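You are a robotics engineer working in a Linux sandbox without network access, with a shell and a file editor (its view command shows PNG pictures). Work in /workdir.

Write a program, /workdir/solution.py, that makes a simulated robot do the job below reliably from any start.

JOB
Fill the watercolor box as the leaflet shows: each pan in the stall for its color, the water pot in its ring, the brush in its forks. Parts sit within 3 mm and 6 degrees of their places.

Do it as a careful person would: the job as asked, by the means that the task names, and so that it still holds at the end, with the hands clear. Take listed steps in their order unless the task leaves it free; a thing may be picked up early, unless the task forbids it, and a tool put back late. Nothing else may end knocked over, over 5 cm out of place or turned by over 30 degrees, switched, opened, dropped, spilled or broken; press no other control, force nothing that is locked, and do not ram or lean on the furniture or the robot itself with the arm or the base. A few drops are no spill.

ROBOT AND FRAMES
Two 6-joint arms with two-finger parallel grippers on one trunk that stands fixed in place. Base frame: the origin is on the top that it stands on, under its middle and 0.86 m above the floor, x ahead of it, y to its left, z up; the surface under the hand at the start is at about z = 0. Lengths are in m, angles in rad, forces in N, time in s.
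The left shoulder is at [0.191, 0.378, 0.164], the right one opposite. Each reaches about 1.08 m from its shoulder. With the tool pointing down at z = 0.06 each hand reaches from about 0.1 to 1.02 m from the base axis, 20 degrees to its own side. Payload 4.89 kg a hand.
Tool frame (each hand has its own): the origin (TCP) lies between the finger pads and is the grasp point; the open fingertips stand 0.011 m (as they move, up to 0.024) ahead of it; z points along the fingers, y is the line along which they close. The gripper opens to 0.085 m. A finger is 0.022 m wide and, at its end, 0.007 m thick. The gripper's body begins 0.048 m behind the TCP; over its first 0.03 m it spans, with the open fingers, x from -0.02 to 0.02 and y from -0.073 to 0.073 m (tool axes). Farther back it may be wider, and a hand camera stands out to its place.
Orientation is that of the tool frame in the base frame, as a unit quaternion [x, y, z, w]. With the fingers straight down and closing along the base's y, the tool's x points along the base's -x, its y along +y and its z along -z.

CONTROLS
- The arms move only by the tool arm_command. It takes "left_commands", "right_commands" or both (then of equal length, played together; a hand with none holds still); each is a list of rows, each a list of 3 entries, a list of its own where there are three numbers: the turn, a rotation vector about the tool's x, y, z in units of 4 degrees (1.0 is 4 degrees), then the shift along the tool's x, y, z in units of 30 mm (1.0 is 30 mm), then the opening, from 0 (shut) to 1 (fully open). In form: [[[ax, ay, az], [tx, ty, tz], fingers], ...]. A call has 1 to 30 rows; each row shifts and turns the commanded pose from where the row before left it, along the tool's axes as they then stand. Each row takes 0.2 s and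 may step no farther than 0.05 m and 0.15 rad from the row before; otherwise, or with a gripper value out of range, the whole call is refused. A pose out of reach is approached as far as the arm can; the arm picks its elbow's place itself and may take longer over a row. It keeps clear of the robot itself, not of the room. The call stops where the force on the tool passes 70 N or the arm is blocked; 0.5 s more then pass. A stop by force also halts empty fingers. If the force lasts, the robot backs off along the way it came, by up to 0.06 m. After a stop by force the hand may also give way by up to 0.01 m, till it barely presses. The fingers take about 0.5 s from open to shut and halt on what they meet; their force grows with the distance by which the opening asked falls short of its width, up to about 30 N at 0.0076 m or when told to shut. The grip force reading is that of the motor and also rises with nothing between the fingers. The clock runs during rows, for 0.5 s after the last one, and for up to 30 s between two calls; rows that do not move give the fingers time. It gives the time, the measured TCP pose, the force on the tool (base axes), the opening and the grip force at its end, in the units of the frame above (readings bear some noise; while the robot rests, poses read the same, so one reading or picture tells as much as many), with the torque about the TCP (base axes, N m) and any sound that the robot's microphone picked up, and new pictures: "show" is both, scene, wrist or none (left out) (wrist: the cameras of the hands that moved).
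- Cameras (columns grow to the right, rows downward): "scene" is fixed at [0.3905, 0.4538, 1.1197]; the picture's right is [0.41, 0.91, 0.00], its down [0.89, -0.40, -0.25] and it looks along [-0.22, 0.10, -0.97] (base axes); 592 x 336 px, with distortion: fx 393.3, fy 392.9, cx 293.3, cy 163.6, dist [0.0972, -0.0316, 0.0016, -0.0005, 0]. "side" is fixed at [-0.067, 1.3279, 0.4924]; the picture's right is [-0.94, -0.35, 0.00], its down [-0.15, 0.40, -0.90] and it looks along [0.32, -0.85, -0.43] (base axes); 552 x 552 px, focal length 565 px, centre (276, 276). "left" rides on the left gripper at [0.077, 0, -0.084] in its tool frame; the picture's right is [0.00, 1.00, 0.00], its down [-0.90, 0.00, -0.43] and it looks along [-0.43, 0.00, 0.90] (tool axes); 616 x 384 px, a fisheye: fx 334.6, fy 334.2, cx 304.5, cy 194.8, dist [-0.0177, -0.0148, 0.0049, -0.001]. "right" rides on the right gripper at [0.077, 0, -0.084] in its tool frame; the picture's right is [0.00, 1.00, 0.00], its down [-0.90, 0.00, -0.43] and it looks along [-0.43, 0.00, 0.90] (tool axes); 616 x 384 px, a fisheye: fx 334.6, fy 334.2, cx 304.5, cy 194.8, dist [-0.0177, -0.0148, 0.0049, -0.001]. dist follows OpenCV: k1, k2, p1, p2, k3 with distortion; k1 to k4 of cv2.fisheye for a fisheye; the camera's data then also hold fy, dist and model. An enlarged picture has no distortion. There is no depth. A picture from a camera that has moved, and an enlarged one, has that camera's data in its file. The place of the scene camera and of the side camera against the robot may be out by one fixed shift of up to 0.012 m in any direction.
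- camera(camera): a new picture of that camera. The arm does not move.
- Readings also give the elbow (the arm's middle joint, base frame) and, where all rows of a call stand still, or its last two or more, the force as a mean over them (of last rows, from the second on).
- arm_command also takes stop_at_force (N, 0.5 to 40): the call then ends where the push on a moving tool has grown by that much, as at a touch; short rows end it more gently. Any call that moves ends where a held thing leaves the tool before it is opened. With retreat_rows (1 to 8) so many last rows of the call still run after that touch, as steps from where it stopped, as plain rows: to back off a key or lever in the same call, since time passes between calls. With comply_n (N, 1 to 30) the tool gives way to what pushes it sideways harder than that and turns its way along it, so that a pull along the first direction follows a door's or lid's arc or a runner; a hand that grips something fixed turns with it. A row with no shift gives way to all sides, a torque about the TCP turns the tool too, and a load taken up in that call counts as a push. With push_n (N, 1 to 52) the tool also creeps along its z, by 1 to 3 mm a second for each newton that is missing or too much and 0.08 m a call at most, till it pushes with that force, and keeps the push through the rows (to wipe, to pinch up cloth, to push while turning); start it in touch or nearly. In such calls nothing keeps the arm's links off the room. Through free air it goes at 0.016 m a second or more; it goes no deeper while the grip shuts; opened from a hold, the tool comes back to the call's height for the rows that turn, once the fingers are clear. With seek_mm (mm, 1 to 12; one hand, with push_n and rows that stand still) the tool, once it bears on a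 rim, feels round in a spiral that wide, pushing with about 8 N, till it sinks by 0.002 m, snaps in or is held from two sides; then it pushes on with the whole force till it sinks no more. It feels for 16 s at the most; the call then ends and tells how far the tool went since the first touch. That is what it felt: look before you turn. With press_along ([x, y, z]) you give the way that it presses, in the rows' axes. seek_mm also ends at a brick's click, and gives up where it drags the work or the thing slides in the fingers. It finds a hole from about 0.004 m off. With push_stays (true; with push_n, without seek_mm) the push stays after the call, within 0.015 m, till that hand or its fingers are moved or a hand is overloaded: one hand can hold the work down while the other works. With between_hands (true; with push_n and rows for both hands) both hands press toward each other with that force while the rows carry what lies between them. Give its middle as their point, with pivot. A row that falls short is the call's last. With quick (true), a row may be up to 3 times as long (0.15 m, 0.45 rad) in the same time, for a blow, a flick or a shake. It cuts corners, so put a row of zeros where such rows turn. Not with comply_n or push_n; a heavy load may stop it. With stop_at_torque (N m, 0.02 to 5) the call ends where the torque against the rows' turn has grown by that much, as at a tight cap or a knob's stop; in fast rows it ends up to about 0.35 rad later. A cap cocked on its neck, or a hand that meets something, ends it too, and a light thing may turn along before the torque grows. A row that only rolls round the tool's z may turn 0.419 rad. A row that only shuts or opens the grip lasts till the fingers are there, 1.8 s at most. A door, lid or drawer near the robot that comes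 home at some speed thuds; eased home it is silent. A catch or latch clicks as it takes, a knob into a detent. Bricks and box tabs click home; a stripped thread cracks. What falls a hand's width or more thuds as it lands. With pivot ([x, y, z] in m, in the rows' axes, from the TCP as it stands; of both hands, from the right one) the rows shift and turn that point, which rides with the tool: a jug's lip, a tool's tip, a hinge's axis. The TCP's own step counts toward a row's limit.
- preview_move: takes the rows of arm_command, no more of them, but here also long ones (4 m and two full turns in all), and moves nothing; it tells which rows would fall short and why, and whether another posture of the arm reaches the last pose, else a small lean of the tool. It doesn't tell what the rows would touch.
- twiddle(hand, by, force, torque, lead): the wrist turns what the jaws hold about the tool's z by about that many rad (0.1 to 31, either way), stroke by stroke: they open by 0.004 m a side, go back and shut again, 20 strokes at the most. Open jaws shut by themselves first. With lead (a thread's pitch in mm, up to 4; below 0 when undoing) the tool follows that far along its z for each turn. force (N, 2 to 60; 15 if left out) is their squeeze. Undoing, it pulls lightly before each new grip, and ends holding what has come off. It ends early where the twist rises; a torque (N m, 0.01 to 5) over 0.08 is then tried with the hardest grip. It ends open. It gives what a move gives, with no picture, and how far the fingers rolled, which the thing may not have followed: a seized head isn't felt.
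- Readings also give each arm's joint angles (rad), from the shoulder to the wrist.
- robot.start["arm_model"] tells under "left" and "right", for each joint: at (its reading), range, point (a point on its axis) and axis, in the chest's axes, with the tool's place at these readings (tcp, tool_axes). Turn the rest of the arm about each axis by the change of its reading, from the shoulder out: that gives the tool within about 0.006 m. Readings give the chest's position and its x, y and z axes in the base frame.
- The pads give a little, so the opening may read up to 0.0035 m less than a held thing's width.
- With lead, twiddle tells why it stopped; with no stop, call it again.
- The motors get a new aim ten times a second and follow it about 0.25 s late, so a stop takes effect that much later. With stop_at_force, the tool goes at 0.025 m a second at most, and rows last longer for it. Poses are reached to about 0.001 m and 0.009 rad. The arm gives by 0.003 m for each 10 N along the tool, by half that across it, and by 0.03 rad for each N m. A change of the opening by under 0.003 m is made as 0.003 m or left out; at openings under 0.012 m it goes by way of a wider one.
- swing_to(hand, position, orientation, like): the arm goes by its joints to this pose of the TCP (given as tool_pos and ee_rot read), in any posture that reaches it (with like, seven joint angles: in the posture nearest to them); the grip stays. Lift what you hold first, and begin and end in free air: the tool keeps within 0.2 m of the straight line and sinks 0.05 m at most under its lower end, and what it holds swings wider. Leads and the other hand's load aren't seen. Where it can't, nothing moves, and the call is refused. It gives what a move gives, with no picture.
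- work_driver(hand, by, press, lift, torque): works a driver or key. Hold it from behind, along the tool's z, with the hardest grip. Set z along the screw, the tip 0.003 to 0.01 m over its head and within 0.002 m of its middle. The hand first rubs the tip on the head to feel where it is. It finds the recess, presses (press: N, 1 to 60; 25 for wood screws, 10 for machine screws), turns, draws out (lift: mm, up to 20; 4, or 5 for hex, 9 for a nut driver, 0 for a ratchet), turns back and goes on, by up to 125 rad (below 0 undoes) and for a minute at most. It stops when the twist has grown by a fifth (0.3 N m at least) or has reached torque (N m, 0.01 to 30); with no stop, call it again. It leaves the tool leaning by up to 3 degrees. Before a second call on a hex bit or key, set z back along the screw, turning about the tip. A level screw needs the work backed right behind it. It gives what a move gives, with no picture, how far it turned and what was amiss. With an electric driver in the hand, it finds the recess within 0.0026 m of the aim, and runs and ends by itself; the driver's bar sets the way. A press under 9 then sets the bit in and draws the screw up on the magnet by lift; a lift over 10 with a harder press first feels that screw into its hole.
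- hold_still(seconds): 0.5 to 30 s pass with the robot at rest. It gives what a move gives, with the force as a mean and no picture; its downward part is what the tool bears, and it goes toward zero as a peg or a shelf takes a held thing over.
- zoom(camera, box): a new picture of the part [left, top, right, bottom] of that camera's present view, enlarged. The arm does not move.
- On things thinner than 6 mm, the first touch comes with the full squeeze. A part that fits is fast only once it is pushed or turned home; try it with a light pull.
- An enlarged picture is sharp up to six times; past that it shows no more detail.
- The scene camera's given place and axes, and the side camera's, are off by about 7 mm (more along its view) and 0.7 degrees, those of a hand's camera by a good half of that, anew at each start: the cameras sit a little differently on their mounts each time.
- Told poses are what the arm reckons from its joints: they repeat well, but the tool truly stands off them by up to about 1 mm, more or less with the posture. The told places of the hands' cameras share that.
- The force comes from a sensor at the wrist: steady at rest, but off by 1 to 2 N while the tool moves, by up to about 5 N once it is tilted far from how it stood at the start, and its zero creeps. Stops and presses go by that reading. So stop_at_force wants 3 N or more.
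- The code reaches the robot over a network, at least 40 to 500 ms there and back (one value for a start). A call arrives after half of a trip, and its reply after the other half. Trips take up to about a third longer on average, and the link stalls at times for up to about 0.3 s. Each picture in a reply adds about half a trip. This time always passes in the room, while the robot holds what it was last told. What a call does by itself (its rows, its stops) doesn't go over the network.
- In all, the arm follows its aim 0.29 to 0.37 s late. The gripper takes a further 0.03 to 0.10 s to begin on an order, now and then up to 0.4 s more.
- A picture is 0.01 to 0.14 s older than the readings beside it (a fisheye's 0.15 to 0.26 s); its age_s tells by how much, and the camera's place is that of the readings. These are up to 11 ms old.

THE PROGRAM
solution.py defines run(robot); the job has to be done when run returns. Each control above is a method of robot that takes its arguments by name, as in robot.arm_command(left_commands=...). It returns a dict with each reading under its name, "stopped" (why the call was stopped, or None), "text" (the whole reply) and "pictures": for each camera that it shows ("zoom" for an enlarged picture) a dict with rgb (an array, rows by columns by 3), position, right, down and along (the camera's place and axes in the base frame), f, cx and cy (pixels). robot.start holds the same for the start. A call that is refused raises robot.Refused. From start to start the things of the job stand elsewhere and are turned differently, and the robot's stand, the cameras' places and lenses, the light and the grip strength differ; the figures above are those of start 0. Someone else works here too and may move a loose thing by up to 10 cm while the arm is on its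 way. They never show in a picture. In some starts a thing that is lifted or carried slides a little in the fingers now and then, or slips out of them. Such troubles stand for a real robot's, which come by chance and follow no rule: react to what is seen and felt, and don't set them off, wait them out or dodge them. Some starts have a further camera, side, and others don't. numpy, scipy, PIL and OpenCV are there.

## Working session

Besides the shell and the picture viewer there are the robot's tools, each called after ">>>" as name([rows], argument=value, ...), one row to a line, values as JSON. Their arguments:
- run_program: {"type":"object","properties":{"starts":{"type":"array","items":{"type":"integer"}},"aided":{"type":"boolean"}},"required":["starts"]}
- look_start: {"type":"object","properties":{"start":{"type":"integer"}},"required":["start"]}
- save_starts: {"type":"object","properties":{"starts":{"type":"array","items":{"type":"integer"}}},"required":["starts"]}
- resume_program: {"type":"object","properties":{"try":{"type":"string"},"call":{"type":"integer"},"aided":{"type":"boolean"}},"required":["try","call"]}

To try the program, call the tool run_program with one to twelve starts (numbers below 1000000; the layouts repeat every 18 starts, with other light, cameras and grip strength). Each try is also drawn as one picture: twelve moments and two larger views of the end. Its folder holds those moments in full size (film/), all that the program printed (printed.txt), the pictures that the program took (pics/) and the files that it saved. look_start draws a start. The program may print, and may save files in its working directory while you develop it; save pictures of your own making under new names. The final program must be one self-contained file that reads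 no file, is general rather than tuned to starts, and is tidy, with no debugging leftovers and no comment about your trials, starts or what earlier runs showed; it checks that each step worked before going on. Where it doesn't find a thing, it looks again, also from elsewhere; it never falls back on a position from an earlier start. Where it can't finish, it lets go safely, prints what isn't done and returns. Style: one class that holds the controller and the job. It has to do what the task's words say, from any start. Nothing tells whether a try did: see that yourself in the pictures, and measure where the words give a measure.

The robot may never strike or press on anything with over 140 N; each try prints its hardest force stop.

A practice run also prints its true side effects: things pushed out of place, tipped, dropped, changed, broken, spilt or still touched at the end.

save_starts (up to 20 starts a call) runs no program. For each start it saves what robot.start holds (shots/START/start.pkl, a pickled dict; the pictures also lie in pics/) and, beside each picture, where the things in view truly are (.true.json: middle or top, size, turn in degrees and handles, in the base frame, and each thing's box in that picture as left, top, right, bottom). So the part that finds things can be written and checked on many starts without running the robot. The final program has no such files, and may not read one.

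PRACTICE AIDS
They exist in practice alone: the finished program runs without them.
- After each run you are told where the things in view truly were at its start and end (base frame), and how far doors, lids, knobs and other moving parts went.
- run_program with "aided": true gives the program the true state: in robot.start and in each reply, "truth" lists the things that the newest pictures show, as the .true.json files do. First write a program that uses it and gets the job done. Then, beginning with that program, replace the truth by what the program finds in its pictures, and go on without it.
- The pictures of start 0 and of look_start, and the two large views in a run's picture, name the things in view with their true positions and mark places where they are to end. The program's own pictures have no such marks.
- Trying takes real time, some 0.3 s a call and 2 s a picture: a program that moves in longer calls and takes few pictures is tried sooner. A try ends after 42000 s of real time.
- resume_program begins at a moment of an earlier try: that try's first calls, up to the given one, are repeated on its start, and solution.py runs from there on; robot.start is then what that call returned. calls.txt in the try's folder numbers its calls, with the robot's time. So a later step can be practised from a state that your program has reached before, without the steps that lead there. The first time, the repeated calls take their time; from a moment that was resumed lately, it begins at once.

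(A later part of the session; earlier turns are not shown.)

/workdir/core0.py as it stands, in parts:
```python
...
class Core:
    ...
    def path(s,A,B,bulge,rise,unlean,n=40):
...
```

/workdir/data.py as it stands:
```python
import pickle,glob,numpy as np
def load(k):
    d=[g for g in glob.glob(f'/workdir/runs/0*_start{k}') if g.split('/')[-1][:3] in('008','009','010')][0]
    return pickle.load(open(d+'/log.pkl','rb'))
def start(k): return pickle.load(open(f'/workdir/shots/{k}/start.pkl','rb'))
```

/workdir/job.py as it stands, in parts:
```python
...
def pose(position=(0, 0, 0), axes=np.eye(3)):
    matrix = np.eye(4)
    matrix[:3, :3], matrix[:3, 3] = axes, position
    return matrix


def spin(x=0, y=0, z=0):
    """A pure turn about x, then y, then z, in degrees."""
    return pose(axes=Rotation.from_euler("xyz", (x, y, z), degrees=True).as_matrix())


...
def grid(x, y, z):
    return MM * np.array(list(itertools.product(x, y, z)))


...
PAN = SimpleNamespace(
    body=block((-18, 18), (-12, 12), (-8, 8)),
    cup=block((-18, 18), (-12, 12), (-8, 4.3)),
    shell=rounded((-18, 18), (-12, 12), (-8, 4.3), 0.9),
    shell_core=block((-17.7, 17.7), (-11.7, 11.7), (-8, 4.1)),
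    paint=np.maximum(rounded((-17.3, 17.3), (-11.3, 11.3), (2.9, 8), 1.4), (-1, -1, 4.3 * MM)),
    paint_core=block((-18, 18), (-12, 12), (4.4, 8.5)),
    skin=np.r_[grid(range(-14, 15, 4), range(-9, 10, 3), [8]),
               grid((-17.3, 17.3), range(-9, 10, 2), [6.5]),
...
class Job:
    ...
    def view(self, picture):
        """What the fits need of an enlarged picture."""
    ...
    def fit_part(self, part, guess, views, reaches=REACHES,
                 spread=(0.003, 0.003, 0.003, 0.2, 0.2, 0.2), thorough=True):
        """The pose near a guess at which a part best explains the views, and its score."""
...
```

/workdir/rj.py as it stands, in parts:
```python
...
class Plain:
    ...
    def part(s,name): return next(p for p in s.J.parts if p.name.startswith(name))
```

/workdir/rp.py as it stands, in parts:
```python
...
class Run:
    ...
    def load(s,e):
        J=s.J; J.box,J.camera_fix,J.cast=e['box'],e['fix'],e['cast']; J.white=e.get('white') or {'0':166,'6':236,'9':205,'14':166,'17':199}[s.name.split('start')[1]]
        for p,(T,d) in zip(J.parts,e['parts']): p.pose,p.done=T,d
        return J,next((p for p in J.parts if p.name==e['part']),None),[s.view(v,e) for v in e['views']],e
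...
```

```bash
cd /workdir && cat rj.py col3.py
```

```text
"""replay of a run without a dev log: R=Plain('021_start240'); R.J (box found), R.view(n)"""
import sys,glob,json,pickle,os,numpy as np,cv2
from job import *
from data import start
from rp import over
np.set_printoptions(precision=2,suppress=True,linewidth=200)
class Plain:
    def __init__(s,name):
        d='runs/'+name; s.z=[int(l.split()[0]) for l in open(d+'/calls.txt') if l.split()[-1]=='zoom']
        s.pic=dict(zip(s.z,sorted(glob.glob(d+'/pics/*zoom.png'),key=lambda f:int(f.split('/')[-1].split('_')[0]))))
        J=s.J=Job(SimpleNamespace(start=start(0))); J.state=dict(J.state); c=d+'/cal2.pkl'
        if not os.path.exists(c):
            batches=iter([[s.view(n) for n in s.z[:1]],[s.view(n) for n in s.z[1:8]]]); J.inspect=lambda *a,**k:next(batches)
            J.find_box(); pickle.dump((J.box,J.camera_fix,J.cast,J.white,J.joint_errors),open(c,'wb'))
        J.box,J.camera_fix,J.cast,J.white,J.joint_errors=pickle.load(open(c,'rb'))
    def view(s,n,opening=.085):
        f=s.pic[n]; p=json.load(open(f[:-4]+'.json')); p['rgb']=cv2.imread(f)[...,::-1]
        cam=pose(p['position'],np.c_[p['right'],p['down'],p['along']]); T=cam@np.linalg.inv(CAMERA)
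        s.J.state.update(left_tool_pos=T[:3,3],left_ee_rot=Rotation.from_matrix(T[:3,:3]).as_quat(),left_opening=opening)
        v=s.J.view(p); v.n=n; return v
    def part(s,name): return next(p for p in s.J.parts if p.name.startswith(name))
from rp import *
import job
names=list(TINTS); PAINTS=[n for n in names if n not in('grey','wood','oak')]
SIDES=np.r_[grid((-17.3,17.3),range(-9,10,2),[6.5]),grid(range(-15,16,2),(-11.3,11.3),[6.5])]
SK={'now':PAN.skin,'t91':np.r_[grid(range(-12,13,2),range(-6,7,2),[8]),SIDES],'t200':np.r_[grid(range(-12,13),range(-7,8,2),[8]),SIDES]}
def work(name):
    R=Run(name); out=[]; k=0
    for e in R.log:
        if e['tag'] in('pick','measure','measure_hold','review','detect') and e['part'].endswith('pan') and e['res'][1]>.7 and e['res'][0][2,2]>OVERTURNED:
            J,p,V,e=R.load(e); row={}
            for key,sk in SK.items():
                PAN.skin=sk; l=np.concatenate([J.colors_on(p,v,e['res'][0])[1] for v in V]); sh={}
                for t in PAINTS: sh[t]=J.among(l,t).sum()/(.45*(~J.among(l,*{'grey','black'}-{t})).sum()+5)
                own=sh.pop(p.tint); row[key]=(own,*best(sh.items())[::-1])
            out.append((name[-3:],e['n'],e['tag'],p.tint,row))
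    return out
if __name__=='__main__':
    from multiprocessing import Pool
    from collections import Counter
    N=[g[5:] for g in sorted(glob.glob('runs/020_*')+glob.glob('runs/01[79]_*')) if glob.glob(g+'/log.pkl')]
    D=sum(Pool(2).map(work,N,1),[]); pickle.dump(D,open('col3.pkl','wb'))
    for tag in('detect','measure','pick','measure_hold','review'):
        S=[d for d in D if d[2]==tag]
        for key in SK:
            own=np.array([d[4][key][0] for d in S]); oth=np.array([d[4][key][1] for d in S])
            print(tag,key,len(S),'own<1:',(own<1).sum(),'<.7:',(own<.7).sum(),'min %.2f'%own.min(),'| wrong>.5:',(oth>.5).sum(),'>.8:',(oth>.8).sum(),Counter((d[3],d[4][key][2]) for d in S if d[4][key][1]>.8).most_common(3))
```

```bash
cd /workdir && export OMP_NUM_THREADS=1 OPENBLAS_NUM_THREADS=1 && python - <<'E'
s=open('job.py').read()
old="skin=np.r_[grid(range(-14, 15, 4), range(-9, 10, 3), [8]),"
new="skin=np.r_[grid(range(-12, 13), range(-7, 8, 2), [8]),"
assert s.count(old)==1
open('job.py','w').write(s.replace(old,new))
E
awk 'length>100' job.py
python - <<'E'
from rj import *
R=Plain('021_start240'); J=R.J
g=pose((.276,.368,.018))@spin(z=-8)
for n in (27,29,39,41,87,89):
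    v=R.view(n)
    print(n,[(c,round(J.fit_part(R.part(c),g,[v])[1],2)) for c in ('orange','yellow')])
E
grep -n "skin" job.py
```

```text
27 [('orange', np.float64(0.22)), ('yellow', np.float64(1.0))]
29 [('orange', np.float64(0.23)), ('yellow', np.float64(1.0))]
39 [('orange', np.float64(0.01)), ('yellow', np.float64(1.0))]
41 [('orange', np.float64(0.09)), ('yellow', np.float64(1.0))]
87 [('orange', np.float64(0.18)), ('yellow', np.float64(1.0))]
89 [('orange', np.float64(0.32)), ('yellow', np.float64(0.99))]
234:#   skin     points that have the part's color
251:    skin=np.r_[grid(range(-12, 13), range(-7, 8, 2), [8]),
271:    skin=grid([0], [0], [17]),
287:    skin=grid((-2, 2), range(-14, 54, 2), (-2, 2)),
666:        points = apply(where, part.kind.skin)
887:        top, rng = guess @ pose(POT.skin[0]), np.random.default_rng(0)
888:        rim = np.concatenate(POT.rims)[::2] - POT.skin
903:        return top @ nudge(steps[0]) @ pose(-POT.skin[0])
```

```bash
cd /workdir && cat bench.py | head -50; echo ------; cat bench2.py | head -50; echo -----; cat rp.py | head -70
```

```text
"""re-fit logged views. kinds: box (post-place), hand, board"""
from rp import *
import sys,os
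from multiprocessing import Pool
def tilt(T): return np.degrees(np.arccos(np.clip(abs(T[2,2]),0,1)))
def work(name):
    R=Run(name); out=[]; seen=set()
    for e in R.log:
        key=(e['n'],e['tag'])
        if e['part'] is None or key in seen or e['tag'] not in('<genexpr>','measure_hold','refit','measure'): continue
        seen.add(key)
        if not any(k in e['part'] for k in WHAT): continue
        J,p,vs,e=R.load(e); p.pose=e['guess']
        if e['tag']=='measure_hold':
            if 'hand' not in MODE: continue
            T=vs[0].camera@np.linalg.inv(CAMERA); jaws=np.abs((np.linalg.inv(T)@p.pose)[1,:3])
            a=J.fit_part(p,p.pose,vs,REACHES,np.r_[0.003-0.0025*jaws,0.012+0.005*jaws])
            b=J.fit_part(p,p.pose,vs,REACHES,np.r_[0.004-0.0035*jaws,0.012+0.15*jaws])
            f=lambda X:np.r_[T[:3,:3].T@d6(p.pose,X)[:3],T[:3,:3].T@d6(p.pose,X)[3:]].round(1)
            out.append(('hand',name[-3:],e['n'],p.name[:6],a[1],f(a[0]),b[1],f(b[0])))
        elif e['res'][1]>.4:
            near=apart(J.box@p.seat,p.pose)[0]<.01
            if ('box' if near else 'board') not in MODE: continue
            rs=[J.fit_part(p,p.pose,vs,r) for r in(REACHES,REACHES[3:])]
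            T,s=best(rs); S=np.linalg.inv(J.box@p.seat)@T
            if near: out.append(('box',name[-3:],e['n'],p.name[:6],s,np.r_[S[:3,3]*1000,np.degrees(S[::2,1] if 'brush' in WHAT else S[:2,2])].round(1),np.degrees(np.arccos(S[1,1])) if 'brush' in WHAT else tilt(T),np.round([r[1] for r in rs],2)))
            else: out.append(('board',name[-3:],e['n'],p.name[:6],s,np.r_[T[2,3]*1000,np.degrees(T[:2,2])].round(1),tilt(T),np.round([r[1] for r in rs],2)))
    return out
MODE=sys.argv[1].split(','); WHAT=sys.argv[2].split(',')
if __name__=='__main__':
    names=[os.path.basename(d) for g in (sys.argv[3:] or ['015']) for d in sorted(glob.glob('runs/%s_*'%g))]
    O=sum(Pool(2).map(work,names),[])
    q=lambda x:np.quantile(x,[0,.05,.5,.9,.97,1]).round(2)
    B=[o for o in O if o[0]=='box']
    if B:
        print('box',len(B),'score',q([o[4] for o in B]),'tilt',q([o[6] for o in B]),'z',q([o[5][2] for o in B]))
        for o in sorted(B,key=lambda o:-o[6])[:7]: print('  ',*o[1:4],'%.2f'%o[4],o[5],o[7])
    B=[o for o in O if o[0]=='board' and abs(o[5][0]-{'pan':16,'pot':25,'brush':13}[WHAT[0]])<1.1]
    if B: print('board',len(B),'score',q([o[4] for o in B]),'tilt',q([o[6] for o in B]))
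    B=[o for o in O if o[0]=='hand']
    if B:
        print('hand',len(B),'score',q([o[4] for o in B]),'gain',q([o[6]-o[4] for o in B]),'rot',q([abs(o[7][4]) for o in B]))
        print('   x',q([o[5][0] for o in B]),'z',q([o[5][2] for o in B]))
        for o in sorted(B,key=lambda o:-abs(o[7][4]))[:7]: print('  ',*o[1:4],'%.2f'%o[4],o[5][:3],'%.2f'%o[6],o[7])
------
"""re-run survey detects; true = near the first good close fit"""
from rp import *
import sys,os
from multiprocessing import Pool
def work(name):
    R=Run(name); out=[]; truth={}
    for e in R.log:
        if e['tag']=='measure' and e['res'][1]>.75: truth.setdefault(e['part'],e['res'][0])
    n0=min(e['n'] for e in R.log if e['tag']=='measure')
    for n in sorted({e['n'] for e in R.log if e['tag']=='detect' and e['n']<n0}):
        J,p,vs,e=R.get(n,'detect'); t=time.time()
        for p in J.parts: p.pose=None
        for p in J.parts:
            T,s=best(J.detect(p,vs,False)); G=truth.get(p.name)
            d=np.linalg.norm(T[:3,3]-G[:3,3])*1000 if T is not None and G is not None else 999
            vis=G is not None and all(J.inside(v,J.project(v,G[None,:3,3]),30)[0] for v in vs)
            a=np.degrees(apart(G@p.kind.alike,T)[1].min()) if d<15 and p.kind is not BRUSH else np.degrees(np.arccos(T[:3,1]@G[:3,1])) if d<15 else 0
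            out.append((name[-3:],n,p.name,round(s,2),round(d,1),round(a),vis,None if T is None else (T[:3,3]*1000).round()))
    return out
if __name__=='__main__':
    names=[os.path.basename(d) for g in sys.argv[1:] for d in sorted(glob.glob('runs/%s*'%g))]
    O=sum(Pool(2).map(work,names),[])
    G=[o for o in O if o[4]<15]; print('true',len(G),np.quantile([o[3] for o in G],[0,.03,.1,.25,.5]))
    for o in sorted(G,key=lambda o:o[3])[:6]+[o for o in G if o[4]>5 or o[5]>35]: print('  ',*o)
    F=[o for o in O if o[4]>=15]; print('false')
    for o in sorted(F,key=lambda o:-o[3])[:12]: print('  ',*o)
    print('missed',[o[:4] for o in F if o[6]])
-----
"""replay tools: R=Run('013_start6'); J,part,views,e=R.get(n,tag)"""
from dev import *
import glob,json
from devrun import d6,yl
class Run:
    def __init__(s,name):
        s.d='/workdir/runs/'+name; s.name=name; s.log=pickle.load(open(s.d+'/log.pkl','rb'))
        z=[int(l.split()[0]) for l in open(s.d+'/calls.txt') if l.split()[-1]=='zoom']
        s.pic=dict(zip(z,sorted(glob.glob(s.d+'/pics/*zoom.png'),key=lambda f:int(f.split('/')[-1].split('_')[0]))))
        s.J=Job(SimpleNamespace(start=start(0))); s.J.state=dict(s.J.state)
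    def view(s,v,e):
        rgb=cv2.imread(s.pic[v['n']])[...,::-1].astype(np.float32)
        return SimpleNamespace(rgb=cv2.GaussianBlur(rgb,(0,0),1.0),labels=None,**{'grain':None,**v,**({} if 'told' in v else {'camera':v['camera']@e['fix']})})
    def load(s,e):
        J=s.J; J.box,J.camera_fix,J.cast=e['box'],e['fix'],e['cast']; J.white=e.get('white') or {'0':166,'6':236,'9':205,'14':166,'17':199}[s.name.split('start')[1]]
        for p,(T,d) in zip(J.parts,e['parts']): p.pose,p.done=T,d
        return J,next((p for p in J.parts if p.name==e['part']),None),[s.view(v,e) for v in e['views']],e
    def get(s,n,tag=None,part=None):
        return s.load(next(e for e in s.log if e['n']==n and tag in(None,e['tag']) and part in(None,e['part'])))
def over(J,p,v,T,size=400,pad=1.25):
    u=J.project(v,apply(T@p.kind.body,CUBE));c=(u.max(0)+u.min(0))/2;h=np.ptp(u,axis=0).max()/2*pad
    k=size/(2*h); M=np.array([[k,0,size/2-k*c[0]],[0,k,size/2-k*c[1]]])
    im=cv2.warpAffine(v.rgb,M,(size,size),flags=cv2.INTER_CUBIC); im=(255*(im.clip(0,255)/255)**.7).astype('uint8')
    o=J.part_outline(p,v,T,False); m=J.edges(v,T,o,.6*MM); f=lambda x:tuple(np.int32((x*k+M[:,2])*16))
    for pts,n,cue in o:
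        for x in J.project(v,apply(T,pts)): cv2.circle(im,f(x),22,(255,0,255),-1,cv2.LINE_AA,4)
    for x in m.pixels: cv2.circle(im,f(x),16,(0,255,0),-1,cv2.LINE_AA,4)
    cv2.putText(im,'%d %.2f'%(v.n,m.hits/max(m.tried,1)),(4,16),0,.5,(255,255,0),1)
    return im
```

```bash
cd /workdir && export OMP_NUM_THREADS=1 OPENBLAS_NUM_THREADS=1 && (time timeout 560 python bench2.py 020) 2>&1 | cut -c1-220 | tail -40
```

```text
   218 21 water pot 0.52 3.1 178 True [315. 821.  23.]
   221 21 water pot 0.55 0.7 1 True [312. 806.  26.]
   224 21 yellow pan 0.55 3.0 6 False [323. 352.  17.]
   224 21 water pot 0.55 1.8 179 True [300. 765.  24.]
   222 25 brown pan 0.56 6.2 86 False [216. 674.  17.]
   218 21 water pot 0.52 3.1 178 True [315. 821.  23.]
   218 25 orange pan 0.67 8.8 3 False [410. 713.  17.]
   219 21 black pan 0.65 14.1 36 False [229. 215.  17.]
   219 21 water pot 0.65 2.0 175 True [212. 673.  25.]
   222 25 brown pan 0.56 6.2 86 False [216. 674.  17.]
   223 21 green pan 0.67 10.4 19 False [224. 205.  17.]
   223 25 teal pan 0.57 11.9 7 False [391. 662.  22.]
   224 21 red pan 0.62 12.7 10 False [235. 321.  22.]
   224 21 water pot 0.55 1.8 179 True [300. 765.  24.]
   224 25 purple pan 0.66 6.0 9 False [407. 797.  18.]
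   224 25 pink pan 0.6 9.2 72 False [365. 679.  22.]
   225 21 water pot 0.57 1.5 179 True [389. 775.  25.]
   225 25 pink pan 0.66 10.1 3 False [300. 660.  20.]
   226 21 water pot 0.61 2.1 179 True [394. 806.  25.]
   227 25 green pan 0.94 10.1 19 True [153. 222.  14.]
   228 21 water pot 0.64 1.4 179 True [195. 673.  25.]
   229 25 pink pan 0.64 7.6 6 False [379. 804.  18.]
false
   227 25 orange pan 0.86 432.3 0 False [410. 310.  12.]
   218 21 green pan 0.69 15.4 0 False [235. 210.  17.]
   224 21 brown pan 0.68 54.8 0 False [238. 322.  26.]
   228 25 brush 0.68 38.0 0 True [357. 346.  11.]
   228 25 brown pan 0.63 323.9 0 False [515. 656.  19.]
   220 26 black pan 0.62 17.4 0 False [300. 672.  19.]
   226 21 black pan 0.62 243.0 0 False [287. 524.  22.]
   222 25 teal pan 0.6 25.6 0 False [313. 751.  24.]
   229 25 brown pan 0.58 413.4 0 False [537. 573.  19.]
   220 22 water pot 0.56 113.8 0 True [297. 689.  30.]
   224 21 black pan 0.55 269.7 0 False [289. 524.  21.]
   229 21 black pan 0.55 455.2 0 False [506. 677.  23.]
missed [('220', 22, 'water pot', np.float64(0.56)), ('222', 25, 'brush', np.float64(0.46)), ('225', 25, 'brush', np.float64(0.47)), ('228', 25, 'brush', np.float64(0.68))]

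real	5m19.709s
user	10m12.538s
sys	0m1.758s
```

```bash
cd /workdir && export OMP_NUM_THREADS=1 OPENBLAS_NUM_THREADS=1 && cat > bench3.py <<'E'
import sys,pickle,os,glob
from bench2 import *
import job
if sys.argv[1]=='old': job.PAN.skin=np.r_[grid(range(-14,15,4),range(-9,10,3),[8]),job.PAN.skin[200:]]
names=[os.path.basename(d) for d in sorted(glob.glob('runs/020*'))]
O=sum(map(work,names),[]); pickle.dump(O,open('b3_%s.pkl'%sys.argv[1],'wb'))
E
(python bench3.py old > b3o.txt 2>&1 &) ; python bench3.py new > b3n.txt 2>&1; sleep 20; cat b3o.txt b3n.txt
```

```text
Still running in the background as job /tmp/bash_jobs.1000/fdebb153e9fe (pid 9122).
```

```bash
cd /workdir && ls -la b3_*.pkl; cat b3o.txt b3n.txt; python - <<'E'
import pickle,numpy as np
A,B=[pickle.load(open('b3_%s.pkl'%k,'rb')) for k in('old','new')]
for k,O in(('old',A),('new',B)):
    P=[o for o in O if 'pan' in o[2]]
    G=[o for o in P if o[4]<15]; F=[o for o in P if o[4]>=15]
    print(k,'true',len(G),'>.72:',sum(o[3]>.72 for o in G),'bad geometry',sum(o[4]>5 or o[5]>35 for o in G),'false>.38',sum(o[3]>.38 for o in F),'false>.72',sum(o[3]>.72 for o in F),'missed',sum(o[6] for o in F))
for a,b in zip(A,B):
    if (abs(a[3]-b[3])>.12 and max(a[3],b[3])>.5) or (abs(a[4]-b[4])>3 and max(a[3],b[3])>.5): print(a[:3],a[3:7],b[3:7])
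E
```

```text
-rw-r--r-- 1 agent agent 29663 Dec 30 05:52 b3_new.pkl
-rw-r--r-- 1 agent agent 29663 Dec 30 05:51 b3_old.pkl
old true 141 >.72: 118 bad geometry 10 false>.38 30 false>.72 3 missed 0
new true 144 >.72: 117 bad geometry 11 false>.38 23 false>.72 1 missed 0
('218', 25, 'brown pan') (np.float64(0.67), np.float64(552.4), 0, False) (np.float64(0.3), np.float64(554.2), 0, False)
('222', 25, 'brown pan') (np.float64(0.58), np.float64(19.8), 0, False) (np.float64(0.56), np.float64(6.2), 86, False)
('223', 21, 'yellow pan') (np.float64(0.58), np.float64(7.8), 5, False) (np.float64(0.58), np.float64(0.7), 5, False)
('224', 21, 'red pan') (np.float64(0.52), np.float64(20.4), 0, False) (np.float64(0.62), np.float64(12.7), 10, False)
('224', 21, 'brown pan') (np.float64(0.69), np.float64(63.7), 0, False) (np.float64(0.68), np.float64(54.8), 0, False)
('224', 25, 'orange pan') (np.float64(0.73), np.float64(498.0), 0, False) (np.float64(0.25), np.float64(498.0), 0, False)
('224', 25, 'pink pan') (np.float64(0.65), np.float64(129.2), 0, False) (np.float64(0.6), np.float64(9.2), 72, False)
('225', 25, 'orange pan') (np.float64(0.77), np.float64(424.9), 0, False) (np.float64(0.64), np.float64(3.2), 2, False)
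('225', 25, 'pink pan') (np.float64(0.66), np.float64(19.6), 0, False) (np.float64(0.66), np.float64(10.1), 3, False)
('226', 25, 'brown pan') (np.float64(0.61), np.float64(439.4), 0, False) (np.float64(0.25), np.float64(439.4), 0, False)
('228', 25, 'orange pan') (np.float64(0.67), np.float64(12.5), 4, False) (np.float64(0.66), np.float64(2.2), 3, False)
('229', 25, 'brown pan') (np.float64(0.58), np.float64(554.5), 0, False) (np.float64(0.58), np.float64(413.4), 0, False)
```

```bash
cd /workdir && python -m pyflakes job.py 2>/dev/null; python -c "import ast;ast.parse(open('job.py').read())" && awk 'length>100' job.py && cp job.py job_v8.py && cp job.py solution.py && md5sum job.py solution.py
```

```text
5e08230eaee3ed04106dd228350f56fc  job.py
5e08230eaee3ed04106dd228350f56fc  solution.py
```

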